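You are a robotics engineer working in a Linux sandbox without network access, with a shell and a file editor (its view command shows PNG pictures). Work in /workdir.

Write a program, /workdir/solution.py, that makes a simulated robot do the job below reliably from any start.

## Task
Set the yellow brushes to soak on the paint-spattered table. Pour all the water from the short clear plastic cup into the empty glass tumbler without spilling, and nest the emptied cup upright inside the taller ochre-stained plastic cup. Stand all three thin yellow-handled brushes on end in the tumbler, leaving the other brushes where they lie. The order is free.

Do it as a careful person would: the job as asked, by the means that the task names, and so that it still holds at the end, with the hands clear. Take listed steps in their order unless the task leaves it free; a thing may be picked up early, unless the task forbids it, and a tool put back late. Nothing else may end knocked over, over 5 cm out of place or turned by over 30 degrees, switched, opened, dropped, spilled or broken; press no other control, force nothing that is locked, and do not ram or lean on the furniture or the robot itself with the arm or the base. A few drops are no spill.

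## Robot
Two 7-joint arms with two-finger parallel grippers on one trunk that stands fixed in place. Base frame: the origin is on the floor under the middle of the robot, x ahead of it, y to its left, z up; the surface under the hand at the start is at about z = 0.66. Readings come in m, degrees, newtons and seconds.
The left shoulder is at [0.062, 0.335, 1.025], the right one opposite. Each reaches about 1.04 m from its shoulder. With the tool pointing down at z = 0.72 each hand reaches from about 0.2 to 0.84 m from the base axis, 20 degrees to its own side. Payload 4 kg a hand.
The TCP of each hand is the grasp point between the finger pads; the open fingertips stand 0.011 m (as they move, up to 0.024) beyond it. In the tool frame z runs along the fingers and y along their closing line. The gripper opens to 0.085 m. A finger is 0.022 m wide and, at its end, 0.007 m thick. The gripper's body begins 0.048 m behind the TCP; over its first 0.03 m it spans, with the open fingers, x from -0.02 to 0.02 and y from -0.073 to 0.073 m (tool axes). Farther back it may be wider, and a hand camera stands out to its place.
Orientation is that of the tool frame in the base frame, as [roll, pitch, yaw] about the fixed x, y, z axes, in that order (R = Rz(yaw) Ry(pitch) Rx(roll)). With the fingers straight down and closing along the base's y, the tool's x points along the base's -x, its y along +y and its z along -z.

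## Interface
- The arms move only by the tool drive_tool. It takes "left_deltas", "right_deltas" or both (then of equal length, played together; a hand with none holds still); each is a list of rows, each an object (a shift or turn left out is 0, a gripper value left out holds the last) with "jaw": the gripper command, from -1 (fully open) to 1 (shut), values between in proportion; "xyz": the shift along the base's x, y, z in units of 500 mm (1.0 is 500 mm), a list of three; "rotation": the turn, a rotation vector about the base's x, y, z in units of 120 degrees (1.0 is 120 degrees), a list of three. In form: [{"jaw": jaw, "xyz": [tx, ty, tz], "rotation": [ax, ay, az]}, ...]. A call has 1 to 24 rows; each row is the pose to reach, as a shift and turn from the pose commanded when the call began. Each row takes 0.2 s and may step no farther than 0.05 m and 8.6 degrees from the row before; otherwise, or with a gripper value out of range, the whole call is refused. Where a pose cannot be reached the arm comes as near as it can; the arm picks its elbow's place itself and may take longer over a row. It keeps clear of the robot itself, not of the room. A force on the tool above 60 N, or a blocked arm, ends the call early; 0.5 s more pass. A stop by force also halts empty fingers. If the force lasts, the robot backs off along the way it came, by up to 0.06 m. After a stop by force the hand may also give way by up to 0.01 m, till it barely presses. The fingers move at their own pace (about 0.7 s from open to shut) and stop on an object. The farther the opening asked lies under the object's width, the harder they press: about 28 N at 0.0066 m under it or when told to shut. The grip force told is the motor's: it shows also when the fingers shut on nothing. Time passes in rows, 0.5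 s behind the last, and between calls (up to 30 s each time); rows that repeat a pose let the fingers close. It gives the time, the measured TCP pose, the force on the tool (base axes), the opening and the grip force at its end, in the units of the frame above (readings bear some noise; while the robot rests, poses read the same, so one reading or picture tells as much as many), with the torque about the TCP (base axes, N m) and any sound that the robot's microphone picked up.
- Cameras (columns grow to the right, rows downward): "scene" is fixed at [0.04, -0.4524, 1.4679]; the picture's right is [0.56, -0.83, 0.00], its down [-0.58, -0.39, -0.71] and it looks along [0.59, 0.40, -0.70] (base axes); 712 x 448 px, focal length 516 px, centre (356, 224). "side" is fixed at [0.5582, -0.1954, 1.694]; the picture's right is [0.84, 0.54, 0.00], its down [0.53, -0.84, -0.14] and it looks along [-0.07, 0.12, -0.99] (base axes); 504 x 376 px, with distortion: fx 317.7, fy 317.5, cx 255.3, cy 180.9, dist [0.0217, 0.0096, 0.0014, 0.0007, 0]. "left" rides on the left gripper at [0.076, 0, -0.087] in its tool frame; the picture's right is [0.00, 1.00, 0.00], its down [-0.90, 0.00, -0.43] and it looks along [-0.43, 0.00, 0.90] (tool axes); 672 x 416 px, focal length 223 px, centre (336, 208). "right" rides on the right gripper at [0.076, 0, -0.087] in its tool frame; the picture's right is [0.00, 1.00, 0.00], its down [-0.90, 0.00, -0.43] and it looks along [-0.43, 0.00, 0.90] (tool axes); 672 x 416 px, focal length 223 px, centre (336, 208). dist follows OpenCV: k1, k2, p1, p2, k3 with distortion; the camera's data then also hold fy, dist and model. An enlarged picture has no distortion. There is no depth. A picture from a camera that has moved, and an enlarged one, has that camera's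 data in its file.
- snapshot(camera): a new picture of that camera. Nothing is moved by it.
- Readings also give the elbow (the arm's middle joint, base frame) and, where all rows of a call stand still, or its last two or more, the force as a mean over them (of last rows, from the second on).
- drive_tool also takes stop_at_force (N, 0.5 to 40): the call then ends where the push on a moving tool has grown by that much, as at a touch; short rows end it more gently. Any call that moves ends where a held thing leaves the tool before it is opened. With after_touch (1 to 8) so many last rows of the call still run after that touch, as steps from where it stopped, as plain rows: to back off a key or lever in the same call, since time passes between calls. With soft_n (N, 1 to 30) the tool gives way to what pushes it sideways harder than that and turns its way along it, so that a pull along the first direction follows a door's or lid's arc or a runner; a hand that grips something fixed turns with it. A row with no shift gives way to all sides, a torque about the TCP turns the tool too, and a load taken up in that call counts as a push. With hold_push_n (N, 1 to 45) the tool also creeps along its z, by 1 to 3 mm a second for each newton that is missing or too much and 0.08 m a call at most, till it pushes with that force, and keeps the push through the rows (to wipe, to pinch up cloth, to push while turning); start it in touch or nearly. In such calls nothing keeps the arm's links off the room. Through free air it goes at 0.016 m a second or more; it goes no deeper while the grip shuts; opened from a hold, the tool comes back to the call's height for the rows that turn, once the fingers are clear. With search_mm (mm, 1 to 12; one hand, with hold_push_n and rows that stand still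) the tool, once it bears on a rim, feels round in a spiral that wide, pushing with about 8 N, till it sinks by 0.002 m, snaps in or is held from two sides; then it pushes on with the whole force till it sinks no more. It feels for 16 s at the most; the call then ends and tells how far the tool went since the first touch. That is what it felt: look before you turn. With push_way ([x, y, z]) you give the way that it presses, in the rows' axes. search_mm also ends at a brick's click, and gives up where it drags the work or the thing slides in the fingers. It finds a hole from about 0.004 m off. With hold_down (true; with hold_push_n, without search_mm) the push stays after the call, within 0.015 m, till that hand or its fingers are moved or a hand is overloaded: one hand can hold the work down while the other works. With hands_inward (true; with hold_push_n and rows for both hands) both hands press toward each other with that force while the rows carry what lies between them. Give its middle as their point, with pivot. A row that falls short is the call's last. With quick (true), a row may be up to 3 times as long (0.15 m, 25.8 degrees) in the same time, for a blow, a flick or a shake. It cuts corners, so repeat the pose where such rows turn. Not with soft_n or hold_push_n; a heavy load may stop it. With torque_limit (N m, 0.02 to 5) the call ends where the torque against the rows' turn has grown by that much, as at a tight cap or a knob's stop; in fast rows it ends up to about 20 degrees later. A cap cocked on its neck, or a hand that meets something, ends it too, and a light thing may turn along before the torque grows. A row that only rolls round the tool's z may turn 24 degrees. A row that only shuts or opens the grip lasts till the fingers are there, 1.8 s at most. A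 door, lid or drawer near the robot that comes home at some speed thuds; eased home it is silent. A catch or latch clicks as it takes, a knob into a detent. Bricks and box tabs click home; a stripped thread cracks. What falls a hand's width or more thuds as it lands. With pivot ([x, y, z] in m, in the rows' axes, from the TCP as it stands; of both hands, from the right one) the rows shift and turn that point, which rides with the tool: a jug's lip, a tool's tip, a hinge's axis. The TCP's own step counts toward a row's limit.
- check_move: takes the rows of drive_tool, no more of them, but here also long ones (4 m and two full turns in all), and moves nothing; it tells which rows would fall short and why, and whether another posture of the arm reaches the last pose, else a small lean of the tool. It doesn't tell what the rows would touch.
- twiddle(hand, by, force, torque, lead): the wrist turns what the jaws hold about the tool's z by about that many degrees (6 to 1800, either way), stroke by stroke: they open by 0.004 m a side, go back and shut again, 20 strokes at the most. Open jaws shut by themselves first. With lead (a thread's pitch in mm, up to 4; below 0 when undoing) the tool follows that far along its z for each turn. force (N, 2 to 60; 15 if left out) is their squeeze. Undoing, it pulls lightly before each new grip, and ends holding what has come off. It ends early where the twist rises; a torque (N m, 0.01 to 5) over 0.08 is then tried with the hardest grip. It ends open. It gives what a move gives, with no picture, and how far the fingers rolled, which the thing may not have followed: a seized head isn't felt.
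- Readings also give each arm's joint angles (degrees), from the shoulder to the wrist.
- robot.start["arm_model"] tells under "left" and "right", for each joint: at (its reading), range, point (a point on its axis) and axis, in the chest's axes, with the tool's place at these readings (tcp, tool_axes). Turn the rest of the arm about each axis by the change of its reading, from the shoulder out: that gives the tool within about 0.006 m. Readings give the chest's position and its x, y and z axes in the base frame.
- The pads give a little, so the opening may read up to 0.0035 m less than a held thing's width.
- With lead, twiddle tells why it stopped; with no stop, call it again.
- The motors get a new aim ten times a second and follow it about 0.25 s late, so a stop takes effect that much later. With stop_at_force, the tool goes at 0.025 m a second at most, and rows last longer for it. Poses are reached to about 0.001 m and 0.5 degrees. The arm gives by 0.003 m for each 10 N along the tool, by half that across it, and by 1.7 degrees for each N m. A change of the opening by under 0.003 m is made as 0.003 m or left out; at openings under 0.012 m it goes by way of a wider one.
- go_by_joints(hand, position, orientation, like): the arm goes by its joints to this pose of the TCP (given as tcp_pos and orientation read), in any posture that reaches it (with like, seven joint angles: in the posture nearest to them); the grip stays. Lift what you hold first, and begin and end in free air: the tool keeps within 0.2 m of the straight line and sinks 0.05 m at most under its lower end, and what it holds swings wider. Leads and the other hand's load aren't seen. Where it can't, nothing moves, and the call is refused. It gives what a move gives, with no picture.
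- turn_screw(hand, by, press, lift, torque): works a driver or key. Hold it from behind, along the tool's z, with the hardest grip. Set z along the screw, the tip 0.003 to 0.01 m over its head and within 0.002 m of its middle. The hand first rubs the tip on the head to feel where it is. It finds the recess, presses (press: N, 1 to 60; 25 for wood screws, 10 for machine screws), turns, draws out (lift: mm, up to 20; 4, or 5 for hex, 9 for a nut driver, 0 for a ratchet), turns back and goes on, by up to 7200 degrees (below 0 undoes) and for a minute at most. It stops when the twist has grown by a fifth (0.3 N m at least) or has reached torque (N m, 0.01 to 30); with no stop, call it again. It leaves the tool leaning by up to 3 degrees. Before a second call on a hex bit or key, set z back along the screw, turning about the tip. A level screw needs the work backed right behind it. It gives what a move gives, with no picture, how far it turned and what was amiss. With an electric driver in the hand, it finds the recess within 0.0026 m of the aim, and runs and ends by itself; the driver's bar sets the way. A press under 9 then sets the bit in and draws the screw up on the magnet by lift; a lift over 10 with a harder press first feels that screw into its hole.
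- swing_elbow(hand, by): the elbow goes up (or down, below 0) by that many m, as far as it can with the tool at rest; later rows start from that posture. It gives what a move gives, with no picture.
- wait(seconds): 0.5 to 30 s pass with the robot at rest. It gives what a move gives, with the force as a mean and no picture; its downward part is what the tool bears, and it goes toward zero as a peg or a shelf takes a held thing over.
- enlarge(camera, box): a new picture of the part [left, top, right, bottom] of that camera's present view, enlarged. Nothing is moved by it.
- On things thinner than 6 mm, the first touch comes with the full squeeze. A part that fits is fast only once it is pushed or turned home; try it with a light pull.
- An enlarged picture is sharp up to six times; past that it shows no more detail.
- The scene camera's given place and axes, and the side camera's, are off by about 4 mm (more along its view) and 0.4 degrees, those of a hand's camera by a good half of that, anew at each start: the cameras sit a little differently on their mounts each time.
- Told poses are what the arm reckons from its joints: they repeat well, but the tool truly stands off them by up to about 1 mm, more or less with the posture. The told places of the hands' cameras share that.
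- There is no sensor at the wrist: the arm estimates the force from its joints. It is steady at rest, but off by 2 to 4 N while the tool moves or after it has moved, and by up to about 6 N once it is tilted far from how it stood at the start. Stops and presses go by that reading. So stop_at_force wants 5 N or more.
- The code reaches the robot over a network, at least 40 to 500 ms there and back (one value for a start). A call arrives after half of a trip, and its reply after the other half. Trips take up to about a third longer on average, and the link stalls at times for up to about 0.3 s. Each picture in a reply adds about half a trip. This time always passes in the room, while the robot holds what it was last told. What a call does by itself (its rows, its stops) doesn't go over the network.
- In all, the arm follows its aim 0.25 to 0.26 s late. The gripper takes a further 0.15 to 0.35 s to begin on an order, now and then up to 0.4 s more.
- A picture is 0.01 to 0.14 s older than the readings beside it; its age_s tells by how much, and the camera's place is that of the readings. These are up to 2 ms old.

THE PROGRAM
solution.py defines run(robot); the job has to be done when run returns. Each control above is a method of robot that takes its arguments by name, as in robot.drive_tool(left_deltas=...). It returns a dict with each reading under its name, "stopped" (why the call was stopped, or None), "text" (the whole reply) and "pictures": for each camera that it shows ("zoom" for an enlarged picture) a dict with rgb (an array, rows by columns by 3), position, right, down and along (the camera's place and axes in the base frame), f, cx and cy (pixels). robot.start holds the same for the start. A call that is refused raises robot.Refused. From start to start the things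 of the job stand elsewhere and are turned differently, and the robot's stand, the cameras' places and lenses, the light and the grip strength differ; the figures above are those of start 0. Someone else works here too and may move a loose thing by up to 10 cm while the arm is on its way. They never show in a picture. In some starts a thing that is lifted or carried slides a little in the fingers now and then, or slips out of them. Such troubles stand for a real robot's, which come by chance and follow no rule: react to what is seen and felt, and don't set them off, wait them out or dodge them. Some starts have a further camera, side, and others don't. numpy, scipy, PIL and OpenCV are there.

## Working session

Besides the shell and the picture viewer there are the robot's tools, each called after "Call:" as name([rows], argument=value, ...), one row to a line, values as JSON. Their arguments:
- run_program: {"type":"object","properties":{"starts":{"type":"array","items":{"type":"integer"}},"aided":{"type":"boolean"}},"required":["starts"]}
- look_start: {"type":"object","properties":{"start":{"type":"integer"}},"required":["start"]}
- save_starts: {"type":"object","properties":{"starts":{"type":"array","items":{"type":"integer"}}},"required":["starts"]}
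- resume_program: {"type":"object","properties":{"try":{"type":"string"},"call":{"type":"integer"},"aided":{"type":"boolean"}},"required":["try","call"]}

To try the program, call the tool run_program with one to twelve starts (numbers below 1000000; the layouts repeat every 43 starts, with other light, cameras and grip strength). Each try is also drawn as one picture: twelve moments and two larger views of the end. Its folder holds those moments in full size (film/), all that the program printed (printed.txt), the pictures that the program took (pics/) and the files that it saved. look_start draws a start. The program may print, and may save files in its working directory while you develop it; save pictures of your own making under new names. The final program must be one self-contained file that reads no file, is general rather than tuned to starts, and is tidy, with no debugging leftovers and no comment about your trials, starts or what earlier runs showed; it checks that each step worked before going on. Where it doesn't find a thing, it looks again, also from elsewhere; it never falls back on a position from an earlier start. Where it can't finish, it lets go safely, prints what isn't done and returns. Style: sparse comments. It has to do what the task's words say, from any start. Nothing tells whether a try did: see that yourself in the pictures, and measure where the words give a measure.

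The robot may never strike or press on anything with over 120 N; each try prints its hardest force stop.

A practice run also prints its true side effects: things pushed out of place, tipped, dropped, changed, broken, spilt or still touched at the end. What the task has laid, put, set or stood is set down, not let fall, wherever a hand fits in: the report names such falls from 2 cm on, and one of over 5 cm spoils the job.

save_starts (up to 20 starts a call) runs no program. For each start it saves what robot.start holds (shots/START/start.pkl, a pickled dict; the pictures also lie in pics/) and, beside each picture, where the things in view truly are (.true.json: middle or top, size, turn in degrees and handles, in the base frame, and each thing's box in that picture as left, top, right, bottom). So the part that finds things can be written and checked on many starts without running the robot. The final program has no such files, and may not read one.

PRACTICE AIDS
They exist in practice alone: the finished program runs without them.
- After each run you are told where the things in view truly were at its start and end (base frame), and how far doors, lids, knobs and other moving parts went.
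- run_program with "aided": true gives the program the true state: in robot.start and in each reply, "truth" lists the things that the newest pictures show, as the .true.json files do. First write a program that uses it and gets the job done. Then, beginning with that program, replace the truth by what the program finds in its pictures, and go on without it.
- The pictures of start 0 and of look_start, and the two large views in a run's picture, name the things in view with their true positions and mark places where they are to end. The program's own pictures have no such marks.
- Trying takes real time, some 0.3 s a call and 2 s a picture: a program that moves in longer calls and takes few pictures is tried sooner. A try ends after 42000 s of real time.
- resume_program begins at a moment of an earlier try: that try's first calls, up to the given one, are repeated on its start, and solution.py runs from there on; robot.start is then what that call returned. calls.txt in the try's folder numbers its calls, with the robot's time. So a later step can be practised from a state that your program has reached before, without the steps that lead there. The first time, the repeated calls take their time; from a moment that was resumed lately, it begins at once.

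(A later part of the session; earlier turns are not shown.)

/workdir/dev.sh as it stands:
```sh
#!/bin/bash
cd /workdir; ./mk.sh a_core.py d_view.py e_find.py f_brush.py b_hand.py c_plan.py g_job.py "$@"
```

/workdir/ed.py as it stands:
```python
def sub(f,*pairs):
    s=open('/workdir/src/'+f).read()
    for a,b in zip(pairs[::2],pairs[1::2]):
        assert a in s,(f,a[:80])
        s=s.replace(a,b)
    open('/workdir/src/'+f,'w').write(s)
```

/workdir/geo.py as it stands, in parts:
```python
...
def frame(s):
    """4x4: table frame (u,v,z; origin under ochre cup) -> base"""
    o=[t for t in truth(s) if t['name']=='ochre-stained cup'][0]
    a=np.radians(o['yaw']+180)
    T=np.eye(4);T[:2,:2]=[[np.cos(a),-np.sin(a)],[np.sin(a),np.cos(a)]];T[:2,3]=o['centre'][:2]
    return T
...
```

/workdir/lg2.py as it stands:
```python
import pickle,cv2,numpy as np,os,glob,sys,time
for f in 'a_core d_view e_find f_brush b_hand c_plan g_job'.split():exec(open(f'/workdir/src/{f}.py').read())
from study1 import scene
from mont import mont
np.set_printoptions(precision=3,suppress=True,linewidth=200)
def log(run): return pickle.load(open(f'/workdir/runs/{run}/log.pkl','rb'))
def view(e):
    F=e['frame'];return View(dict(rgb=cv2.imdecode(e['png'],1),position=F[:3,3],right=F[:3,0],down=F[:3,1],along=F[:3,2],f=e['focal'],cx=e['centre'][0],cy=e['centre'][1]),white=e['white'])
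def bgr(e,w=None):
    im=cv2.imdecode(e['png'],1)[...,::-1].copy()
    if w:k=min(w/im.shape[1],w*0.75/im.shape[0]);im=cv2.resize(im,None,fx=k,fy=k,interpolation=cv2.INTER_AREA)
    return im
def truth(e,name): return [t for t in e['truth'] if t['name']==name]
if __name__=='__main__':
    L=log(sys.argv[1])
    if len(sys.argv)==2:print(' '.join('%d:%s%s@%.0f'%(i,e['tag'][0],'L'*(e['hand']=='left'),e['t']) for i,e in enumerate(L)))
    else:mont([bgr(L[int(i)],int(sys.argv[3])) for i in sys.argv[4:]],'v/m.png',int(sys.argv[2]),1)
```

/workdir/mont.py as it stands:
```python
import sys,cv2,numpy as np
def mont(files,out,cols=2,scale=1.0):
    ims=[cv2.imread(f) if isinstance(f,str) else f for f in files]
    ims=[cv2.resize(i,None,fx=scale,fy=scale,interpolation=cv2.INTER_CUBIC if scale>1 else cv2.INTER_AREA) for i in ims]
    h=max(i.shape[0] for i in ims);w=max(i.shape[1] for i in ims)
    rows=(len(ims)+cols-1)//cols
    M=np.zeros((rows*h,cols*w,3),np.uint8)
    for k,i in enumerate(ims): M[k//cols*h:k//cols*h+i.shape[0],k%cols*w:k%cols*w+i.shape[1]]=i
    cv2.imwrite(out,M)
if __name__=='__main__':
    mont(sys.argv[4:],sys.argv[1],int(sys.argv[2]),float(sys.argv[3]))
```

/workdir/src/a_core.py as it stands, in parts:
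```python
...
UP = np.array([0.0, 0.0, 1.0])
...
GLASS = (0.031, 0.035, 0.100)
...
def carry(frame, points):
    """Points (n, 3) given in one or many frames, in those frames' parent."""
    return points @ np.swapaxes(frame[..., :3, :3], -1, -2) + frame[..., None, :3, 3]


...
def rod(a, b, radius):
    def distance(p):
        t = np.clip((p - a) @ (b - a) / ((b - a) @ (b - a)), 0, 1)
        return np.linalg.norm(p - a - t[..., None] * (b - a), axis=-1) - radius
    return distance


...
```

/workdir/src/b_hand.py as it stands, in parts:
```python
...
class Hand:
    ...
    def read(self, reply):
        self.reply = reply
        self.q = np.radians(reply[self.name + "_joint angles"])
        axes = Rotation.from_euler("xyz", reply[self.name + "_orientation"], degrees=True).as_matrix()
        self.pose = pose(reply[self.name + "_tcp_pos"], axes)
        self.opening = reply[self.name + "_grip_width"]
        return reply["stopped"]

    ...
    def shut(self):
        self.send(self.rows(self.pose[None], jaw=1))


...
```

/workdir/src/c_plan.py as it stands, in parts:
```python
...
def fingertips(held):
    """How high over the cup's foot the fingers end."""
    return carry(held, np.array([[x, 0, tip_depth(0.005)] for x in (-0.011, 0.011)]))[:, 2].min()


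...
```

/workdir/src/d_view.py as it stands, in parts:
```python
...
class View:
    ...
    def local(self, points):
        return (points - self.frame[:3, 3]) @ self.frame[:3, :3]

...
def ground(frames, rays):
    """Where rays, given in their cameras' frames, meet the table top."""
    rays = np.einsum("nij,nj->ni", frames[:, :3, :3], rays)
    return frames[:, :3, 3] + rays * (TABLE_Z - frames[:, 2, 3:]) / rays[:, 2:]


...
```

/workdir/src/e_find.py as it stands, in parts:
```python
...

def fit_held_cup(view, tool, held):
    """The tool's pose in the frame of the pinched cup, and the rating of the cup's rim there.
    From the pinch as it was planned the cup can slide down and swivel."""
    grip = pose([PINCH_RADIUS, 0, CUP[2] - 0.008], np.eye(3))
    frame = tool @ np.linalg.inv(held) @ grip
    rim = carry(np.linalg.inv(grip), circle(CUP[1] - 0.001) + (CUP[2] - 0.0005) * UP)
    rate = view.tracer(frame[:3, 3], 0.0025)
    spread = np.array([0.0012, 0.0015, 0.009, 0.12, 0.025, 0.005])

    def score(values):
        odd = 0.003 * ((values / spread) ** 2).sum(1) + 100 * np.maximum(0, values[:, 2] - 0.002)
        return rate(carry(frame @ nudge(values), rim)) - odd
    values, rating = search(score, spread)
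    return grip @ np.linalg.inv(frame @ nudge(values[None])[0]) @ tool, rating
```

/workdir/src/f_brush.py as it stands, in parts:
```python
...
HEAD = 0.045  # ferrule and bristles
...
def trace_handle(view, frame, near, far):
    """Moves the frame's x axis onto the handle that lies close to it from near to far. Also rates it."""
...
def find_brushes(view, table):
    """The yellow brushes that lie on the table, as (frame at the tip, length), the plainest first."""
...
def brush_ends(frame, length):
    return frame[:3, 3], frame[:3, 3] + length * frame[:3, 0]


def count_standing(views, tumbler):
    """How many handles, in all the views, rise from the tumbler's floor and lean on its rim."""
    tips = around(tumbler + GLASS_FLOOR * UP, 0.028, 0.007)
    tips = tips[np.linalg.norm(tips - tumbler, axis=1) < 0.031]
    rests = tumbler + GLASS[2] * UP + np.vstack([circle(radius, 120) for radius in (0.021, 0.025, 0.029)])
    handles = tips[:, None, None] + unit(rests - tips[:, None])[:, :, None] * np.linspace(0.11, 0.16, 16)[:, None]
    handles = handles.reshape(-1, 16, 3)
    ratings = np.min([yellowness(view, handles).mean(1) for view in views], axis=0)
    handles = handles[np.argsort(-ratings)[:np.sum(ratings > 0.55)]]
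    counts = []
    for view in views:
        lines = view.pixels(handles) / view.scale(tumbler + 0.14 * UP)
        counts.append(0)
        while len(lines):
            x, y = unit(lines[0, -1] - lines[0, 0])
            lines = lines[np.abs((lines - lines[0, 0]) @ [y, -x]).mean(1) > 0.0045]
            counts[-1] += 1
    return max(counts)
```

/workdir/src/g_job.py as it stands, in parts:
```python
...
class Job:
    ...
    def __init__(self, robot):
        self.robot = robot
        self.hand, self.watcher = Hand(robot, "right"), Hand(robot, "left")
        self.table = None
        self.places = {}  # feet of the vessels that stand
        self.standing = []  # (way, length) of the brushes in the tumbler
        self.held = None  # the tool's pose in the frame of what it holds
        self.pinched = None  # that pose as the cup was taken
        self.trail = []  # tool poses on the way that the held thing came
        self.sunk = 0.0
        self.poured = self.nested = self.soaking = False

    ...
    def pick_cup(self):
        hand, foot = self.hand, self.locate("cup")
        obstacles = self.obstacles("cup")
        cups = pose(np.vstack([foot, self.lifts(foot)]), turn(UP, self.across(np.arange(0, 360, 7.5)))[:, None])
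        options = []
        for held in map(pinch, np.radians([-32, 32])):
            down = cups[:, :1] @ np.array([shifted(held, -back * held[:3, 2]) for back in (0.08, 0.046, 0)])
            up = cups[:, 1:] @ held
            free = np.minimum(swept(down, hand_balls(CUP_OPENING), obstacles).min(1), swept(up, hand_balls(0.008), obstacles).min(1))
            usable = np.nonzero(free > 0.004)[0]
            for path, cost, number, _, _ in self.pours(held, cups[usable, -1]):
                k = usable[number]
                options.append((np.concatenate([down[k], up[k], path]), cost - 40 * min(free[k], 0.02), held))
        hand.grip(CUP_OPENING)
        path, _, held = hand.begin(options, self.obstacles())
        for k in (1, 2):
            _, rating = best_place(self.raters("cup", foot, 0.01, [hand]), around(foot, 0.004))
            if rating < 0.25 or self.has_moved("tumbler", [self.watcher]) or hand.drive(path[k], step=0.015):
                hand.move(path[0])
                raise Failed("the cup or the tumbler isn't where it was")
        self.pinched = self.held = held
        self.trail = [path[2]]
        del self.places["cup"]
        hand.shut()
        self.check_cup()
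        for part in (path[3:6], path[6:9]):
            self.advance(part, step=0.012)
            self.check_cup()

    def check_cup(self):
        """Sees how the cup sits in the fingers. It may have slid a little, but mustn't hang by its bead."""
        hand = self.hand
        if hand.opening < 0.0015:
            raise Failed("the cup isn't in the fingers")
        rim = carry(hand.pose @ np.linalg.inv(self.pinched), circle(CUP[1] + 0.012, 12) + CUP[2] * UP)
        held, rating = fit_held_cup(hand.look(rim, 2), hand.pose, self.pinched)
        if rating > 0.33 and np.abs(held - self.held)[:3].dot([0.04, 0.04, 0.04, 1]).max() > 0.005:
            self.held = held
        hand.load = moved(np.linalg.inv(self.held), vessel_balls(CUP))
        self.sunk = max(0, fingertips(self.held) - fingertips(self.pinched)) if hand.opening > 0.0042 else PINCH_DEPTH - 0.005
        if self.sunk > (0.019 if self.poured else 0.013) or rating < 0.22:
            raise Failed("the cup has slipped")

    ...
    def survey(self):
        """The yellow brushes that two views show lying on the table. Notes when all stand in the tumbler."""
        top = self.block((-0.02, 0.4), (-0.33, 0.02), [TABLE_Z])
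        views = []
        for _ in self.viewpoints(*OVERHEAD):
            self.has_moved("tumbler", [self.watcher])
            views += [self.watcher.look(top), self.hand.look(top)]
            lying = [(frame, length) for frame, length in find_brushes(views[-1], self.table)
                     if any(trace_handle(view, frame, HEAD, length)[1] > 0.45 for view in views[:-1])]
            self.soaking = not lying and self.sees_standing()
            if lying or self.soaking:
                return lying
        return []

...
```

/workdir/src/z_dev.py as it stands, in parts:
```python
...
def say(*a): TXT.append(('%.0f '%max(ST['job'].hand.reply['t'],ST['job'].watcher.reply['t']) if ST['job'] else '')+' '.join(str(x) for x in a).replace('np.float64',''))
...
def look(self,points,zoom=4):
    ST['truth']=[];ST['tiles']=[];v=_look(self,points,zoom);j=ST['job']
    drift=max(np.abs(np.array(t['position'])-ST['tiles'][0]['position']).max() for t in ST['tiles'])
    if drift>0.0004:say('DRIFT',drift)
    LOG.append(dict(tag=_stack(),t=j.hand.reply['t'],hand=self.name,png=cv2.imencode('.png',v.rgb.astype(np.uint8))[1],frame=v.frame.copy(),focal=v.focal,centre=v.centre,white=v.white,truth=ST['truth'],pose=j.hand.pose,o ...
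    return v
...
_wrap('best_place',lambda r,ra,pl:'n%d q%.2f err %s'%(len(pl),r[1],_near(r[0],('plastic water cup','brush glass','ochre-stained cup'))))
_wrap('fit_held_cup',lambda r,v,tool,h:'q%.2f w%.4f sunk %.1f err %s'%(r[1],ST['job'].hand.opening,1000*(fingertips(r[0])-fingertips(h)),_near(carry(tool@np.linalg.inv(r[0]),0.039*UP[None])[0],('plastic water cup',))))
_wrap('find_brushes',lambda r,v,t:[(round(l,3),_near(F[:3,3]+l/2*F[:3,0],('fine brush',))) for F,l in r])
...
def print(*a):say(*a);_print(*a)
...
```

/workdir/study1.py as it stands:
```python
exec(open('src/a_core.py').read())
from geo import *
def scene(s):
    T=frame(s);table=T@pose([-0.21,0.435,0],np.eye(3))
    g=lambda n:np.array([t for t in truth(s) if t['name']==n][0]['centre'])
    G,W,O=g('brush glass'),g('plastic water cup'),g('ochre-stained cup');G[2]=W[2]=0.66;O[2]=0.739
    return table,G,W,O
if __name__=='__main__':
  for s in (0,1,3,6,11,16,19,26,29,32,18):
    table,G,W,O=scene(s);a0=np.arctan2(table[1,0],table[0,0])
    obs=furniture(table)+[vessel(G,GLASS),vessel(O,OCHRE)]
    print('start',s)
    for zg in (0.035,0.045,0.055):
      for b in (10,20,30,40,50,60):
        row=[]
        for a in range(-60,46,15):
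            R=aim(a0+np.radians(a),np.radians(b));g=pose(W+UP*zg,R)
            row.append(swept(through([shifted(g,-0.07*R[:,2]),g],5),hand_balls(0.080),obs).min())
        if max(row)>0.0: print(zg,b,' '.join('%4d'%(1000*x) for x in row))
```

```bash
cd /workdir && cat runs/020_start32/say.txt | cut -c1-170 | head -120; python3 lg2.py 020_start32
```

```text
18 begin right ['post_watcher'] 300 cost 3.60 (min 3.60) [30, 1, 11, 90, -33, 67, -121] 0.3s
36 begin left ['viewpoints'] 9 cost 0.00 (min 0.00) [20, 16, -30, 123, 58, 53, 61] 0.1s
45 begin left ['viewpoints'] 7 cost 0.00 (min 0.00) [4, 18, -28, 93, 10, 66, -4] 0.4s
63 begin left ['viewpoints'] 7 cost 0.00 (min 0.00) [4, 41, -27, 59, 30, 66, 107] 0.1s
63 best_place locate<prepare n22801 q0.62 err 1.1
75 begin left ['viewpoints'] 9 cost 0.00 (min 0.00) [40, 38, -36, 116, 66, 74, 151] 0.4s
75 best_place locate<prepare n22801 q0.58 err 0.6
78 begin left ['viewpoints'] 9 cost 0.00 (min 0.00) [40, 38, -36, 116, 66, 74, 151] 0.1s
78 best_place locate<prepare n19965 q0.73 err 1.9
82 begin left ['viewpoints'] 9 cost 0.00 (min 0.00) [40, 38, -36, 116, 66, 74, 151] 0.1s
82 best_place locate<pick_cup n19975 q0.58 err 0.6
100 begin left ['pick_cup'] 683 cost -0.97 (min -1.08) [20, 47, -20, 102, 66, 52, 58] 3.2s
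100 best_place pick_cup<empty_and_nest n25 q0.64 err 0.9
100 best_place has_moved<pick_cup n25 q0.57 err 6.4
100 best_place has_moved<pick_cup n10407 q0.57 err 6.4
104 best_place pick_cup<empty_and_nest n25 q0.56 err 0.6
104 best_place has_moved<pick_cup n25 q0.53 err 3.9
104 best_place has_moved<pick_cup n10407 q0.53 err 3.9
109 fit_held_cup check_cup<pick_cup q0.42 w0.0092 sunk -1.0 err 2.6
111 fit_held_cup check_cup<pick_cup q0.43 w0.0092 sunk -0.6 err 1.5
115 fit_held_cup check_cup<pick_cup q0.44 w0.0092 sunk -0.6 err 0.4
120 fit_held_cup check_cup<bring_cup_over q0.50 w0.0089 sunk -1.0 err 0.3
120 best_place has_moved<bring_cup_over n25 q0.89 err 2.9
120 best_place has_moved<bring_cup_over n12321 q0.89 err 2.9
126 fit_held_cup check_cup<pour q0.45 w0.0089 sunk -0.6 err 1.8
129 fit_held_cup check_cup<pour q0.41 w0.0089 sunk -0.1 err 0.9
133 fit_held_cup check_cup<pour q0.46 w0.0089 sunk -0.6 err 0.6
137 fit_held_cup check_cup<pour q0.49 w0.0089 sunk -0.6 err 2.3
145 fit_held_cup check_cup<nest q0.50 w0.0089 sunk -0.8 err 1.4
162 begin left ['nest'] 15 cost -2.19 (min -2.19) [8, 47, -46, 114, 118, 73, 48] 3.1s
162 fit_held_cup check_cup<nest q0.34 w0.0089 sunk 21.7 err 11.2
179 begin left ['put_back'] 1 cost 0.00 (min 0.00) [6, 58, -24, 63, 33, 94, 30] 2.8s
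190 Trying again: the cup has slipped
198 begin left ['viewpoints'] 9 cost 0.00 (min 0.00) [40, 37, -34, 116, 66, 73, 151] 0.4s
198 best_place locate<pick_cup n19975 q0.53 err 0.5
224 begin left ['pick_cup'] 652 cost -1.02 (min -1.21) [22, 51, -18, 89, 56, 62, 58] 3.3s
224 best_place pick_cup<empty_and_nest n25 q0.64 err 0.7
224 best_place has_moved<pick_cup n25 q0.69 err 2.9
224 best_place has_moved<pick_cup n10523 q0.69 err 2.9
228 best_place pick_cup<empty_and_nest n25 q0.10 err 7.7
230 Trying again: the cup or the tumbler isn't where it was
238 begin left ['viewpoints'] 9 cost 0.00 (min 0.00) [24, 15, -25, 123, 57, 51, 62] 0.4s
238 best_place locate<pick_cup n19975 q0.53 err 0.4
254 begin left ['pick_cup'] 1216 cost -0.89 (min -1.21) [23, 44, -15, 108, 78, 38, 66] 5.2s
254 best_place pick_cup<empty_and_nest n25 q0.57 err 0.4
254 best_place has_moved<pick_cup n25 q0.44 err 3.3
254 best_place has_moved<pick_cup n11484 q0.53 err 33.9
259 best_place pick_cup<empty_and_nest n25 q0.51 err 0.4
259 best_place has_moved<pick_cup n25 q0.54 err 2.7
259 best_place has_moved<pick_cup n11484 q0.54 err 2.7
264 fit_held_cup check_cup<pick_cup q0.45 w0.0089 sunk -1.5 err 1.0
267 fit_held_cup check_cup<pick_cup q0.46 w0.0089 sunk -1.3 err 1.4
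270 fit_held_cup check_cup<pick_cup q0.48 w0.0089 sunk -1.1 err 1.1
270 fit_held_cup check_cup<nest q0.48 w0.0089 sunk -0.8 err 1.2
292 begin left ['nest'] 15 cost -2.19 (min -2.19) [16, 42, -32, 114, 116, 64, 44] 2.1s
292 fit_held_cup check_cup<nest q0.37 w0.0089 sunk 23.3 err 15.9
306 begin left ['put_back'] 1 cost 0.00 (min 0.00) [11, 41, -31, 107, 77, 48, 74] 1.5s
314 Trying again: the cup has slipped
323 begin left ['viewpoints'] 9 cost 0.00 (min 0.00) [41, 38, -34, 116, 66, 73, 152] 0.4s
323 best_place locate<pick_cup n19975 q0.48 err 1.0
342 begin left ['pick_cup'] 1198 cost -0.87 (min -1.21) [25, 44, -14, 106, 75, 38, 68] 5.3s
342 best_place pick_cup<empty_and_nest n25 q0.61 err 0.4
342 best_place has_moved<pick_cup n25 q0.53 err 2.9
342 best_place has_moved<pick_cup n11617 q0.53 err 2.9
345 best_place pick_cup<empty_and_nest n25 q0.48 err 0.4
345 best_place has_moved<pick_cup n25 q0.59 err 2.9
345 best_place has_moved<pick_cup n11617 q0.59 err 2.9
350 fit_held_cup check_cup<pick_cup q0.47 w0.0083 sunk -0.8 err 0.4
353 fit_held_cup check_cup<pick_cup q0.44 w0.0083 sunk -0.8 err 0.3
356 fit_held_cup check_cup<pick_cup q0.49 w0.0083 sunk -0.7 err 0.9
356 fit_held_cup check_cup<nest q0.48 w0.0083 sunk -0.5 err 0.6
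372 begin left ['nest'] 15 cost -2.19 (min -2.19) [10, 45, -42, 114, 117, 71, 47] 2.3s
372 fit_held_cup check_cup<nest q0.40 w0.0083 sunk 1.4 err 4.8
372 best_place has_moved<nest n25 q0.53 err 1.3
372 best_place has_moved<nest n12321 q0.53 err 1.3
377 fit_held_cup check_cup<nest q0.39 w0.0083 sunk 0.3 err 2.8
379 fit_held_cup check_cup<nest q0.44 w0.0083 sunk 0.1 err 2.6
390 begin left ['viewpoints'] 7 cost 0.00 (min 0.00) [-4, 47, -50, 58, 49, 73, 98] 0.1s
390 best_place sees_nested<do_cup n6875 q0.65 err 2.8
393 begin left ['viewpoints'] 7 cost 0.00 (min 0.00) [-3, 45, -50, 58, 29, 92, 112] 0.1s
393 best_place has_moved<survey n25 q0.90 err 2.9
393 best_place has_moved<survey n12321 q0.90 err 2.9
393 find_brushes survey<next_brush [((0.192), 0.7), ((0.259), 0.5), ((0.167), 1.1)]
431 begin left ['pick_brush'] 70 cost -39.50 (min -39.50) [14, 39, -19, 113, 23, 31, -140] 0.6s
431 confirm 0.259 0.170 -0.8
434 confirm 0.259 0.170 -0.0
453 begin left ['stand_brush'] 170 cost -1.33 (min -1.33) [80, 59, 56, 104, 31, 62, -123] 1.8s
453 best_place has_moved<stand_brush n25 q0.46 err 3.4
453 best_place has_moved<stand_brush n12321 q0.46 err 3.4
476 begin left ['viewpoints'] 7 cost 0.00 (min 0.00) [59, 19, 47, 94, -15, 68, 20] 1.3s
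476 best_place has_moved<survey n25 q0.87 err 2.9
476 best_place has_moved<survey n12321 q0.87 err 2.9
476 find_brushes survey<next_brush [((0.167), 2.1), ((0.192), 1.6), ((0.243), 128.0)]
501 begin left ['pick_brush'] 49 cost -30.37 (min -30.37) [27, 43, 1, 100, -1, 38, -116] 0.5s
501 confirm 0.192 0.125 0.3
504 confirm 0.192 0.125 -1.4
529 begin left ['stand_brush'] 92 cost -0.28 (min -0.79) [75, 55, 37, 110, 50, 62, -140] 2.1s
529 best_place has_moved<stand_brush n25 q0.79 err 3.4
529 best_place has_moved<stand_brush n12321 q0.79 err 3.4
556 begin left ['viewpoints'] 7 cost 0.00 (min 0.00) [53, 18, 38, 94, -12, 67, 17] 1.1s
556 best_place has_moved<survey n25 q0.90 err 2.9
556 best_place has_moved<survey n12321 q0.90 err 2.9
556 find_brushes survey<next_brush [((0.209), 24.1), ((0.167), 1.2), ((0.265), 57.6)]
577 begin left ['pick_brush'] 24 cost -26.42 (min -26.42) [32, 46, 11, 91, -11, 43, -98] 0.5s
577 confirm 0.167 0.125 -0.5
580 confirm 0.167 0.125 -0.1
609 begin left ['stand_brush'] 67 cost -0.10 (min -0.53) [65, 52, 17, 115, -120, -74, 11] 7.1s
609 best_place has_moved<stand_brush n25 q0.91 err 2.9
609 best_place has_moved<stand_brush n12321 q0.91 err 2.9
626 REFUSED go_by_joints it found no way there; nothing moved
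643 begin left ['viewpoints'] 7 cost 0.00 (min 0.00) [13, 48, -38, 47, -153, -98, -10] 4.8s
643 best_place has_moved<survey n25 q0.89 err 2.9
643 best_place has_moved<survey n12321 q0.89 err 2.9
643 find_brushes survey<next_brush [((0.211), 25.0), ((0.201), 38.9), ((0.147), 26.6)]
643 Trying again: no way for the arm
656 begin left ['viewpoints'] 7 cost 0.00 (min 0.00) [-2, 44, -47, 58, -153, -91, -66] 0.1s
656 best_place has_moved<survey n25 q0.90 err 2.9
656 best_place has_moved<survey n12321 q0.90 err 2.9
656 find_brushes survey<next_brush [((0.184), 32.8), ((0.211), 25.2), ((0.223), 34.3)]
656 Trying again: no way for the arm
0:settle_cameras@0 1:settle_camerasL@36 2:settle_camerasL@45 3:settle_camerasL@58 4:locateL@63 5:locateL@75 6:locate@75 7:locateL@78 8:locate@78 9:locateL@82 10:locate@82 11:pick_cupL@100 12:has_moved@100 13:pick_cupL@104 14:has_moved@104 15:check_cupL@109 16:check_cupL@111 17:check_cupL@115 18:check_cupL@120 19:has_moved@120 20:check_cupL@126 21:check_cupL@129 22:check_cupL@133 23:check_cupL@137 24:check_cupL@145 25:check_cupL@162 26:locateL@198 27:locate@198 28:pick_cupL@224 29:has_moved@224 30:pick_cupL@228 31:locateL@238 32:locate@238 33:pick_cupL@254 34:has_moved@254 35:pick_cupL@259 36:has_moved@259 37:check_cupL@264 38:check_cupL@267 39:check_cupL@270 40:check_cupL@270 41:check_cupL@292 42:locateL@323 43:locate@323 44:pick_cupL@342 45:has_moved@342 46:pick_cupL@345 47:has_moved@345 48:check_cupL@350 49:check_cupL@353 50:check_cupL@356 51:check_cupL@356 52:check_cupL@372 53:has_movedL@372 54:has_moved@372 55:check_cupL@377 56:check_cupL@379 57:sees_nestedL@390 58:has_moved@393 59:survey@393 60:surveyL@393 61:confirm_brushL@431 62:confirm_brushL@434 63:has_moved@453 64:has_moved@476 65:survey@476 66:surveyL@476 67:confirm_brushL@501 68:confirm_brushL@504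 69:has_moved@529 70:has_moved@556 71:survey@556 72:surveyL@556 73:confirm_brushL@577 74:confirm_brushL@580 75:has_moved@609 76:has_moved@643 77:survey@643 78:surveyL@643 79:has_moved@656 80:survey@656 81:surveyL@656 82:has_moved@665 83:survey@665 84:surveyL@665 85:has_moved@675 86:survey@675 87:surveyL@675 88:has_moved@685 89:survey@685 90:surveyL@685
```

```bash
cd /workdir && python3 lg2.py 020_start32 2 700 24 25 41 52
```

```text
(no output)
```

View /workdir/v/m.png

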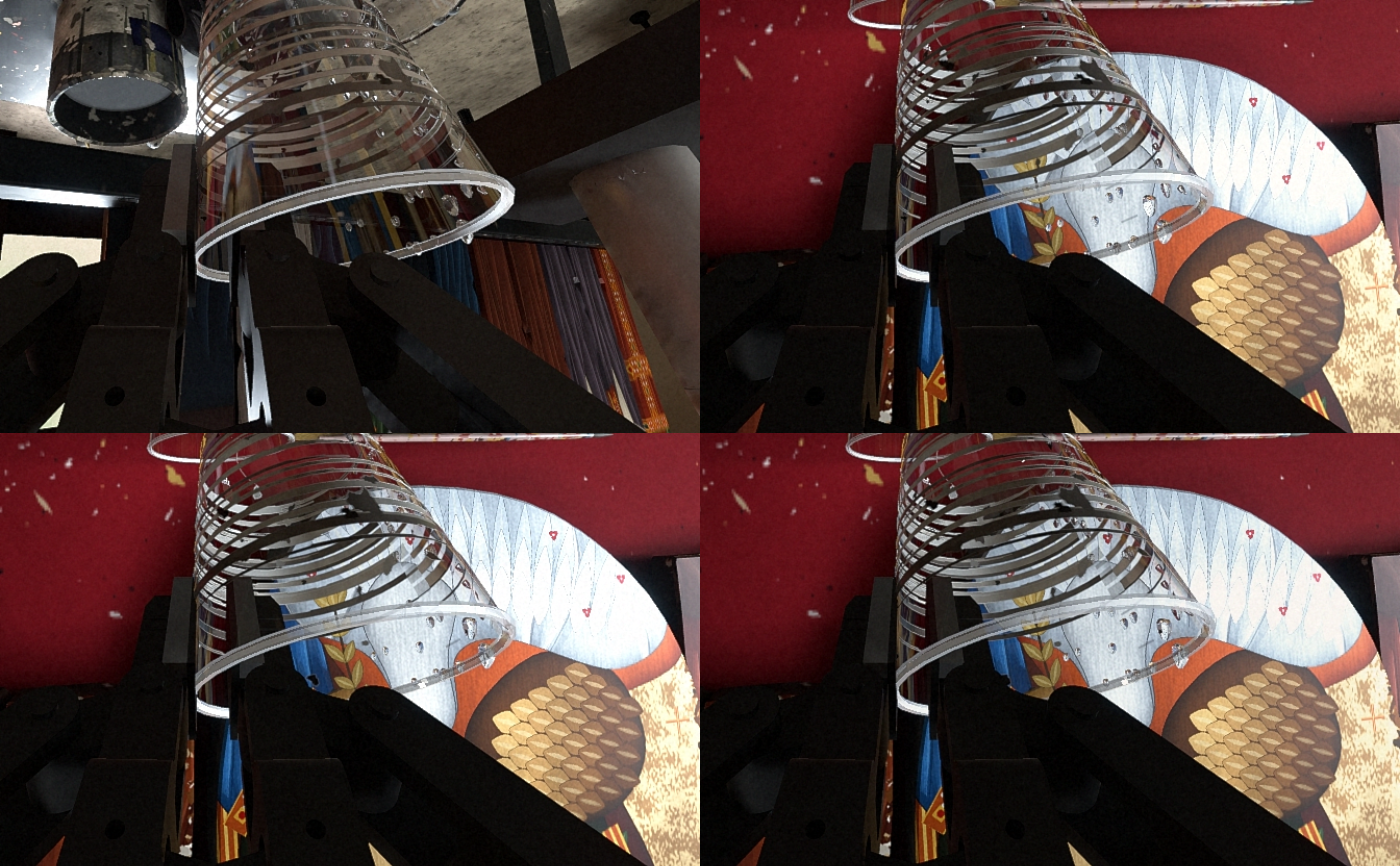

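```bash
cd /workdir && for d in runs/01[1-9]* runs/020*; do if [ -f $d/say.txt ]; then python3 - "$d" <<'E'
import sys,re
d=sys.argv[1]
T=open(d+'/say.txt').read()
R=re.findall(r'fit_held_cup \S+<(\w+) q([-\d.]+) w([\d.]+) sunk ([-\d.]+) err ([\d.]+)',T)
if R:print(d[5:],' '.join('%s:%.1f/%.0f/%.0f'%(a[:2],float(w)*1000,float(s),float(e)) for a,q,w,s,e in R))
E
fi; done
```

```text
012_start3 pi:7.1/-1/3 pi:7.1/-1/2 pi:6.4/-1/1 pi:6.4/-1/1 pi:6.4/3/22 pi:6.9/-1/2 pi:6.9/-1/2 pi:6.9/-1/2 br:6.9/0/2 po:6.9/-0/1 po:6.9/-0/1 po:6.4/1/2 po:6.4/0/2 ne:6.4/-0/3 ne:6.4/2/2 ne:6.4/1/3 ne:6.0/7/1
015_start21 pi:8.4/1/1 pi:8.4/-3/5 pi:8.4/-4/14 br:8.4/-3/8 po:8.4/18/12 po:8.4/-3/7 po:8.4/0/8 po:8.0/-0/9 ne:8.0/1/8 ne:8.0/-3/8 ne:8.0/-2/7 ne:8.0/-2/4
015_start8 pi:8.7/0/1 pi:8.7/-1/5 pi:8.7/-0/6 br:8.7/-1/3 po:8.7/-0/3 po:8.7/-0/4 po:8.7/-0/3 po:8.7/-0/2 ne:8.7/-0/3 ne:8.7/-1/6 ne:8.7/-0/4 ne:8.7/-0/5
016_start21 pi:8.8/-0/1 pi:8.4/-1/1 pi:8.4/-0/1 br:8.4/-1/0 po:8.4/-1/1 po:8.4/-1/2 po:8.4/-0/1 po:8.4/-1/1 ne:8.4/-1/1 ne:8.4/-1/2 ne:8.4/-1/2 ne:8.4/-2/3
016_start3 pi:8.0/2/2 pi:8.0/3/2 pi:8.0/2/2 br:8.0/2/1 po:8.0/3/1 po:8.0/2/1 po:8.0/2/2 po:8.0/2/2 ne:8.0/2/1 ne:7.1/4/0 ne:7.1/4/1 ne:7.1/4/1
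017_start5 pi:8.4/-0/0 pi:8.4/-0/1 pi:8.4/0/1 br:8.4/-1/1 po:8.4/-0/1 po:8.4/-0/1 po:8.4/-0/1 po:8.4/-1/1 ne:8.4/-1/2 ne:8.4/-0/2 ne:8.4/-0/2 ne:8.4/-1/2
020_start0 pi:8.4/0/1 pi:8.4/0/1 pi:8.4/0/1 br:8.4/-0/1 po:8.4/0/1 po:8.4/-0/0 po:8.4/0/1 po:8.4/2/3 ne:8.1/0/1 ne:8.1/0/2 ne:8.1/0/2 ne:8.1/1/3
020_start12 pi:8.4/-2/0 pi:8.4/-2/1 pi:8.4/-2/1 br:8.4/-2/3 po:8.4/-2/3 po:8.4/-0/0 po:8.0/-2/4 po:8.0/-2/3 ne:8.0/-2/1 ne:8.0/-2/1 ne:8.0/-2/2 ne:8.0/-0/4
020_start28 pi:8.4/1/1 pi:8.4/-0/2 pi:8.4/0/2 br:8.4/-1/2 po:8.4/-0/1 po:8.4/0/2 po:8.4/-0/0 po:8.4/-0/1 ne:8.4/-1/3 ne:8.1/20/10 pi:8.4/1/1 pi:8.1/1/1 pi:7.5/3/3 ne:7.5/3/3 ne:6.7/18/6 ne:6.7/2/3 ne:6.7/3/2
020_start32 pi:9.2/-1/3 pi:9.2/-1/2 pi:9.2/-1/0 br:8.9/-1/0 po:8.9/-1/2 po:8.9/-0/1 po:8.9/-1/1 po:8.9/-1/2 ne:8.9/-1/1 ne:8.9/22/11 pi:8.9/-2/1 pi:8.9/-1/1 pi:8.9/-1/1 ne:8.9/-1/1 ne:8.9/23/16 pi:8.3/-1/0 pi:8.3/-1/0 pi:8.3/-1/1 ne:8.3/-0/1 ne:8.3/1/5 ne:8.3/0/3 ne:8.3/0/3
```

```bash
cd /workdir && cat runs/020_start28/say.txt | cut -c1-150 | grep -v "^[0-9]* begin" | head -120; python3 lg2.py 020_start28
```

```text
44 best_place locate<prepare n22801 q0.66 err 1.5
50 best_place locate<prepare n22801 q0.61 err 1.1
53 best_place locate<prepare n19965 q0.73 err 2.1
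56 best_place locate<pick_cup n19975 q0.60 err 1.1
67 best_place pick_cup<empty_and_nest n25 q0.64 err 1.0
67 best_place has_moved<pick_cup n25 q0.67 err 2.7
67 best_place has_moved<pick_cup n11537 q0.67 err 2.7
70 best_place pick_cup<empty_and_nest n25 q0.57 err 1.1
70 best_place has_moved<pick_cup n25 q0.73 err 2.2
70 best_place has_moved<pick_cup n11537 q0.73 err 2.2
74 fit_held_cup check_cup<pick_cup q0.47 w0.0084 sunk 0.6 err 1.1
76 fit_held_cup check_cup<pick_cup q0.51 w0.0084 sunk -0.1 err 1.7
80 fit_held_cup check_cup<pick_cup q0.53 w0.0084 sunk 0.4 err 1.5
84 fit_held_cup check_cup<bring_cup_over q0.51 w0.0084 sunk -0.6 err 2.0
84 best_place has_moved<bring_cup_over n25 q0.89 err 2.9
84 best_place has_moved<bring_cup_over n12321 q0.89 err 2.9
89 fit_held_cup check_cup<pour q0.53 w0.0084 sunk -0.5 err 0.9
93 fit_held_cup check_cup<pour q0.48 w0.0084 sunk 0.2 err 1.8
96 fit_held_cup check_cup<pour q0.56 w0.0084 sunk -0.1 err 0.5
100 fit_held_cup check_cup<pour q0.52 w0.0084 sunk -0.2 err 0.9
108 fit_held_cup check_cup<nest q0.50 w0.0084 sunk -1.4 err 2.7
117 fit_held_cup check_cup<nest q0.37 w0.0081 sunk 20.0 err 9.5
137 Trying again: the cup has slipped
139 best_place locate<pick_cup n19975 q0.59 err 2.0
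154 best_place pick_cup<empty_and_nest n25 q0.65 err 3.0
154 best_place has_moved<pick_cup n25 q0.79 err 3.6
154 best_place has_moved<pick_cup n11758 q0.79 err 3.6
158 best_place pick_cup<empty_and_nest n25 q0.60 err 3.0
158 best_place has_moved<pick_cup n25 q0.79 err 4.0
158 best_place has_moved<pick_cup n11758 q0.79 err 4.0
162 fit_held_cup check_cup<pick_cup q0.54 w0.0084 sunk 0.6 err 1.3
164 fit_held_cup check_cup<pick_cup q0.54 w0.0081 sunk 0.8 err 1.0
167 fit_held_cup check_cup<pick_cup q0.49 w0.0075 sunk 2.6 err 3.2
167 fit_held_cup check_cup<nest q0.49 w0.0075 sunk 2.9 err 2.7
178 fit_held_cup check_cup<nest q0.42 w0.0067 sunk 18.2 err 5.7
178 best_place has_moved<nest n25 q0.64 err 2.7
178 best_place has_moved<nest n12321 q0.64 err 2.7
183 fit_held_cup check_cup<nest q0.39 w0.0067 sunk 2.5 err 2.9
186 fit_held_cup check_cup<nest q0.44 w0.0067 sunk 3.2 err 2.5
206 best_place sees_nested<do_cup n6875 q0.65 err 3.6
208 best_place has_moved<survey n25 q0.79 err 4.0
208 best_place has_moved<survey n12321 q0.79 err 4.0
208 find_brushes survey<next_brush [((0.258), 1.0), ((0.166), 1.7), ((0.192), 0.7)]
228 confirm 0.258 0.170 -1.3
231 DRIFT 0.0010999999999999899
231 confirm 0.258 0.170 1.6
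244 best_place has_moved<stand_brush n25 q0.87 err 4.0
244 best_place has_moved<stand_brush n12321 q0.87 err 4.0
261 best_place has_moved<survey n25 q0.86 err 4.0
261 best_place has_moved<survey n12321 q0.87 err 5.1
261 find_brushes survey<next_brush [((0.167), 1.7), ((0.192), 0.7), ((0.138), 20.6)]
278 confirm 0.192 0.125 0.8
281 confirm 0.192 0.125 -1.3
284 STOP drive_tool stopped in row 7 (left hand): the held thing left the tool; the commanded pose is now the measured one
290 Trying again: stopped in row 7 (left hand): the held thing left the tool; the commanded pose is now the measured one
293 best_place has_moved<survey n25 q0.83 err 4.0
293 best_place has_moved<survey n12321 q0.87 err 5.1
293 find_brushes survey<next_brush [((0.166), 1.5), ((0.192), 1.9), ((0.138), 20.9)]
306 confirm 0.192 0.125 -0.8
309 confirm 0.192 0.125 -0.2
328 best_place has_moved<stand_brush n25 q0.27 err 1.1
328 best_place has_moved<stand_brush n12321 q0.47 err 78.3
346 best_place has_moved<survey n25 q0.83 err 4.0
346 best_place has_moved<survey n12321 q0.85 err 5.1
346 find_brushes survey<next_brush [((0.167), 2.1), ((0.154), 22.0)]
369 confirm 0.045 0.125 -0.6
371 confirm 0.045 0.125 -0.4
392 best_place has_moved<stand_brush n25 q0.87 err 4.1
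392 best_place has_moved<stand_brush n12321 q0.87 err 4.5
410 best_place has_moved<survey n25 q0.85 err 4.0
410 best_place has_moved<survey n12321 q0.87 err 5.1
410 find_brushes survey<next_brush [((0.139), 16.6)]
427 count_standing sees_standing<survey 3
427 Done: pouring the water
427 Done: nesting the cup
427 Done: standing the brushes
0:settle_cameras@0 1:settle_camerasL@17 2:settle_camerasL@29 3:settle_camerasL@39 4:locateL@44 5:locateL@50 6:locate@50 7:locateL@53 8:locate@53 9:locateL@56 10:locate@56 11:pick_cupL@67 12:has_moved@67 13:pick_cupL@70 14:has_moved@70 15:check_cupL@74 16:check_cupL@76 17:check_cupL@80 18:check_cupL@84 19:has_moved@84 20:check_cupL@89 21:check_cupL@93 22:check_cupL@96 23:check_cupL@100 24:check_cupL@108 25:check_cupL@117 26:locateL@139 27:locate@139 28:pick_cupL@154 29:has_moved@154 30:pick_cupL@158 31:has_moved@158 32:check_cupL@162 33:check_cupL@164 34:check_cupL@167 35:check_cupL@167 36:check_cupL@178 37:has_movedL@178 38:has_moved@178 39:check_cupL@183 40:check_cupL@186 41:sees_nestedL@206 42:has_moved@208 43:survey@208 44:surveyL@208 45:confirm_brushL@228 46:confirm_brushL@231 47:has_moved@244 48:has_moved@261 49:survey@261 50:surveyL@261 51:confirm_brushL@278 52:confirm_brushL@281 53:has_moved@293 54:survey@293 55:surveyL@293 56:confirm_brushL@306 57:confirm_brushL@309 58:has_moved@328 59:has_moved@346 60:survey@346 61:surveyL@346 62:confirm_brushL@369 63:confirm_brushL@371 64:has_moved@392 65:has_moved@410 66:survey@410 67:surveyL@410 68:sees_standing@427 69:sees_standingL@427
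```

```bash
cd /workdir && python3 - <<'E'
from lg2 import *
A=log('020_start28');B=log('020_start32')
mont([bgr(e,460) for e in (A[58],A[47],A[64],B[63],B[34],B[12],B[69],B[77],B[78])],'v/m.png',3,1)
E
```

```text
(no output)
```

View /workdir/v/m.png

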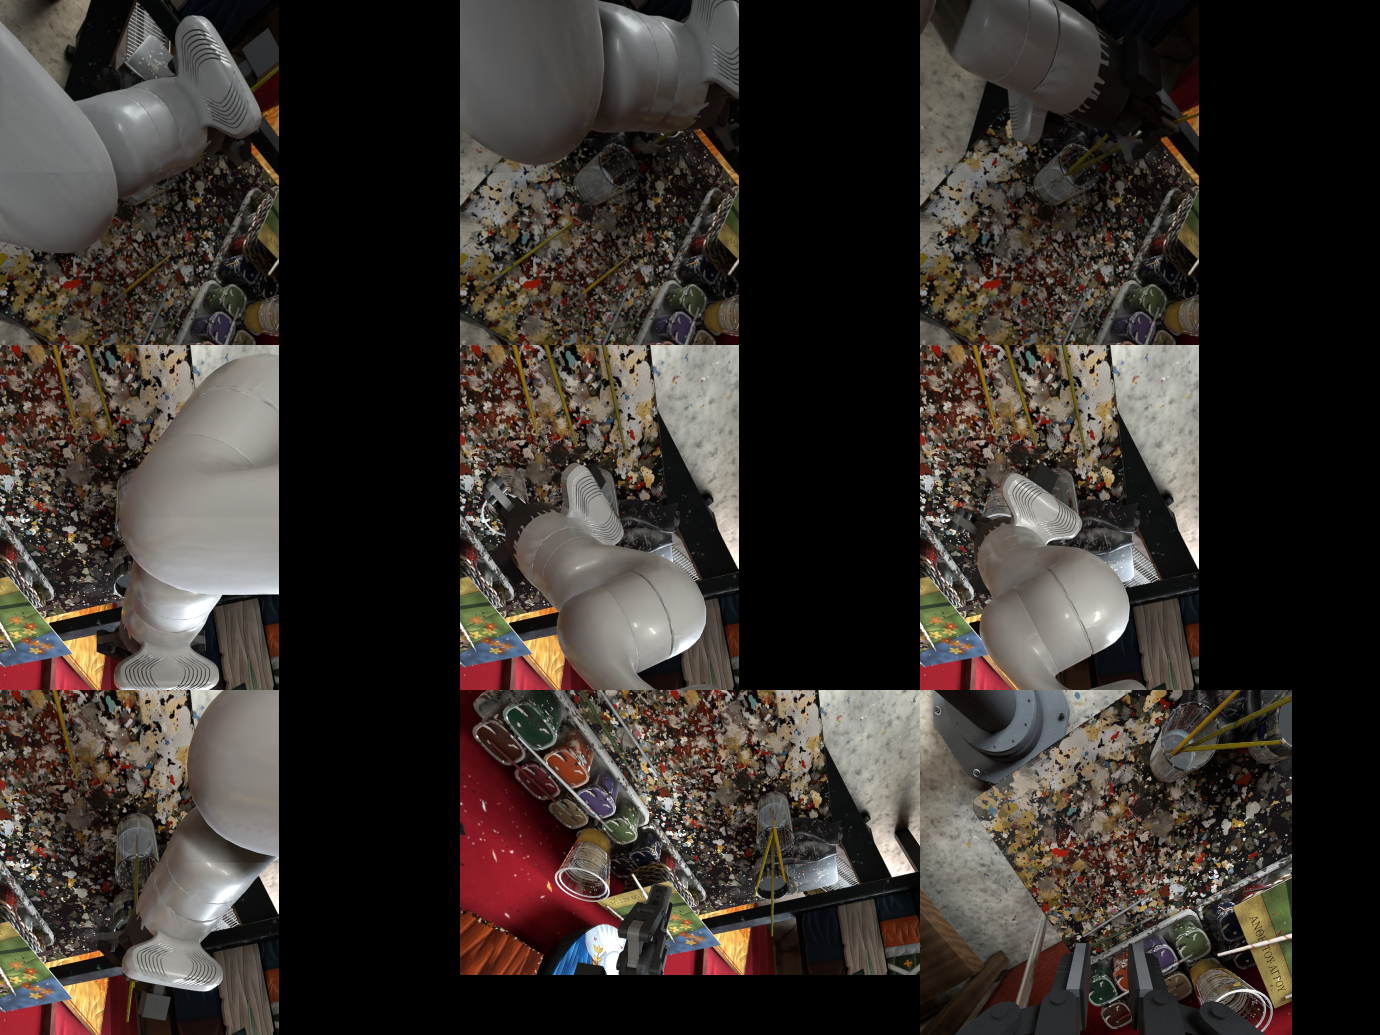

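```bash
cd /workdir && python3 - <<'E'
from ed import sub
sub('e_find.py','''def fit_held_cup(view, tool, held):
    """The tool's pose in the frame of the pinched cup, and the rating of the cup's rim there.
    From the pinch as it was planned the cup can slide down and swivel."""''','''def fit_held_cup(view, tool, held, slide):
    """The tool's pose in the frame of the pinched cup, and the rating of the cup's rim there.
    From the pinch as it was planned the cup can swivel, and sink by up to slide."""''',
'''        odd = 0.003 * ((values / spread) ** 2).sum(1) + 100 * np.maximum(0, values[:, 2] - 0.002)
''','''        odd = 0.003 * ((values / spread) ** 2).sum(1) + 100 * np.abs(values[:, 2] - np.clip(values[:, 2], -slide, 0.002))
''')
sub('g_job.py','''        held, rating = fit_held_cup(hand.look(rim, 2), hand.pose, self.pinched)
''','''        # The pads close up as the bead slides toward their ends.
        slide = 0.005 + 4 * max(0, self.first_opening - hand.opening)
        held, rating = fit_held_cup(hand.look(rim, 2), hand.pose, self.pinched, slide)
''','''        hand.shut()
        self.check_cup()
''','''        hand.shut()
        self.first_opening = hand.opening
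        self.check_cup()
''','''        self.sunk = 0.0
        self.poured''','''        self.first_opening = self.sunk = 0.0
        self.poured''',
'''                     if any(trace_handle(view, frame, HEAD, length)[1] > 0.45 for view in views[:-1])]
''','''                     if any(trace_handle(view, frame, HEAD, length)[1] > 0.45 for view in views[:-1])
                     and not (self.standing and rises_from(self.places["tumbler"], views[-1], frame, length))]
''')
sub('f_brush.py','''def count_standing(''','''def rises_from(tumbler, view, frame, length):
    """Whether a brush that seems to lie on the table points at the tumbler's floor and crosses its mouth."""
    mouth = ground(view.frame[None], view.local(tumbler + GLASS[2] * UP)[None])[0]
    return abs((tumbler - frame[:3, 3]) @ frame[:3, 1]) < 0.04 and rod(*brush_ends(frame, length), 0.05)(mouth) < 0


def count_standing(''')
sub('z_dev.py',"lambda r,v,tool,h:","lambda r,v,tool,h,s:")
E
cat > t27.py <<'E'
from lg2 import *
for d in sorted(glob.glob('runs/016*')+glob.glob('runs/017*')+glob.glob('runs/02*')):
    if not os.path.exists(d+'/log.pkl'):continue
    L=log(d[5:]);o=[];prev=None
    for i,e in enumerate(L):
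        if e['tag'][0]=='check_cup':
            if prev is None or prev['tag'][0] in('pick_cup',) or (prev['tag'][0]=='has_moved' and prev['tag'][1]=='pick_cup'):pin=e['held'];w0=e['opening']
            h,q=fit_held_cup(view(e),e['pose'],pin,0.005+4*max(0,w0-e['opening']))
            T=truth(e,'plastic water cup');c=carry(e['pose']@np.linalg.inv(h),0.039*UP[None])[0]
            o.append('%s %.2f/%.0f/%.0f'%(e['tag'][1][:2],q,1000*(fingertips(h)-fingertips(pin)),1000*np.linalg.norm(c-T[0]['centre']) if T else -1))
        prev=e
    print(d[5:],' '.join(o))
E
python3 t27.py
cat > t28.py <<'E'
from lg2 import *
for d in sorted(glob.glob('runs/01[1-9]*')+glob.glob('runs/02*')):
    if not os.path.exists(d+'/log.pkl'):continue
    L=log(d[5:]);o=[]
    for i,e in enumerate(L):
        if e['tag'][0]=='survey' and i and L[i-1]['tag'][0]=='survey' and e['white'] is not None:
            v=view(e);T=truth(e,'fine brush')
            for F,l in find_brushes(v,e['table']):
                c=F[:3,3]+l/2*F[:3,0];err=min([np.linalg.norm(c-t['centre']) for t in T]+[9])
                two=trace_handle(view(L[i-1]),F,HEAD,l)[1]>0.45;r=rises_from(e['places']['tumbler'],v,F,l)
                o.append(('T' if err<0.012 else 'F')+('2' if two else '1')+('r' if r else ''))
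            o.append('|')
    print(d[5:],' '.join(o))
E
python3 t28.py
```

```text
016_start21 pi 0.48/-0/1 pi 0.46/-1/1 pi 0.50/-1/1 br 0.50/-1/2 po 0.44/-1/2 po 0.50/-1/3 po 0.50/-1/2 po 0.48/-1/2 ne 0.48/-1/2 ne 0.39/-1/2 ne 0.38/-1/2 ne 0.39/-2/4
016_start3 pi 0.47/2/2 pi 0.45/3/2 pi 0.48/2/2 br 0.49/2/3 po 0.49/3/2 po 0.47/2/1 po 0.46/2/2 po 0.47/1/2 ne 0.47/2/2 ne 0.39/4/1 ne 0.41/4/2 ne 0.43/4/1
017_start32 
017_start5 pi 0.50/-0/1 pi 0.52/-0/1 pi 0.55/0/1 br 0.47/-1/1 po 0.52/-0/1 po 0.55/-0/1 po 0.52/-0/2 po 0.47/-1/2 ne 0.46/-1/2 ne 0.55/-0/2 ne 0.51/-0/2 ne 0.49/-1/2
020_start0 pi 0.48/0/1 pi 0.49/0/1 pi 0.54/0/1 br 0.48/-0/1 po 0.51/0/1 po 0.45/-0/1 po 0.44/0/1 po 0.47/2/4 ne 0.46/0/1 ne 0.39/0/2 ne 0.39/0/2 ne 0.42/1/3
020_start12 pi 0.46/-2/1 pi 0.46/-2/1 pi 0.52/-2/2 br 0.42/-2/3 po 0.42/-2/3 po 0.40/-0/4 po 0.43/-2/4 po 0.43/-2/4 ne 0.42/-2/2 ne 0.45/-2/3 ne 0.47/-2/3 ne 0.41/-1/4
020_start28 pi 0.47/1/1 pi 0.51/-0/2 pi 0.53/0/2 br 0.51/-1/2 po 0.53/-0/1 po 0.48/0/2 po 0.56/-0/1 po 0.52/-0/1 ne 0.50/-1/3 ne 0.35/-1/3 pi 0.54/1/2 pi 0.54/1/2 pi 0.49/3/3 ne 0.49/3/3 ne 0.34/4/7 ne 0.39/2/3 ne 0.44/3/3
020_start32 pi 0.42/-1/3 pi 0.43/-1/2 pi 0.44/-1/0 br 0.50/-1/0 po 0.45/-1/2 po 0.41/-0/1 po 0.46/-1/1 po 0.49/-1/2 ne 0.50/-1/1 ne 0.35/-0/3 pi 0.45/-2/1 pi 0.46/-1/1 pi 0.48/-1/1 ne 0.48/-1/1 ne 0.35/-2/2 pi 0.47/-1/0 pi 0.44/-1/0 pi 0.49/-1/1 ne 0.48/-1/1 ne 0.42/2/5 ne 0.39/0/4 ne 0.44/0/2
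011_start10 
011_start11 
011_start12 
011_start2 
011_start28 
011_start3 
011_start4 
011_start5 
011_start6 
011_start7 
011_start8 
011_start9 
012_start3 
015_start21 T2 T2 T2 | T2 T2 F1r | T2 | | | F1r F1r |
015_start8 T2 T2 T2 | T2 T2 T2 | T2 T2 | F1r T2 F1r | F1r |
016_start21 T2 T2 T2 | T2 T2 F1r | F1r T2 F1r | F1r F1r |
016_start3 T2 T2 | T2 T2 F2 | T2 T2 F1r F1r | F1r T2 F1r | F1r F1r F1r |
017_start32 
017_start5 T2 T2 T2 | T2 T2 F1r | T2 | |
020_start0 T2 T2 T2 | T2 T2 | T2 F1r F1r | |
020_start12 T2 T2 T2 | T2 T2 F1r | T2 T2 F1r | T2 F1r | F1r |
020_start28 T2 T2 T2 | T2 T2 F2r | T2 T2 F2r | T2 F1r | F1r |
020_start32 T2 T2 T2 | T2 T2 F1r | F2r T2 F1r | F2r F1r F1r | F1r F2r F2r | F1r F2r F2r F2r | F1r F2r F2r F2 | F1r F2r F2r |
```

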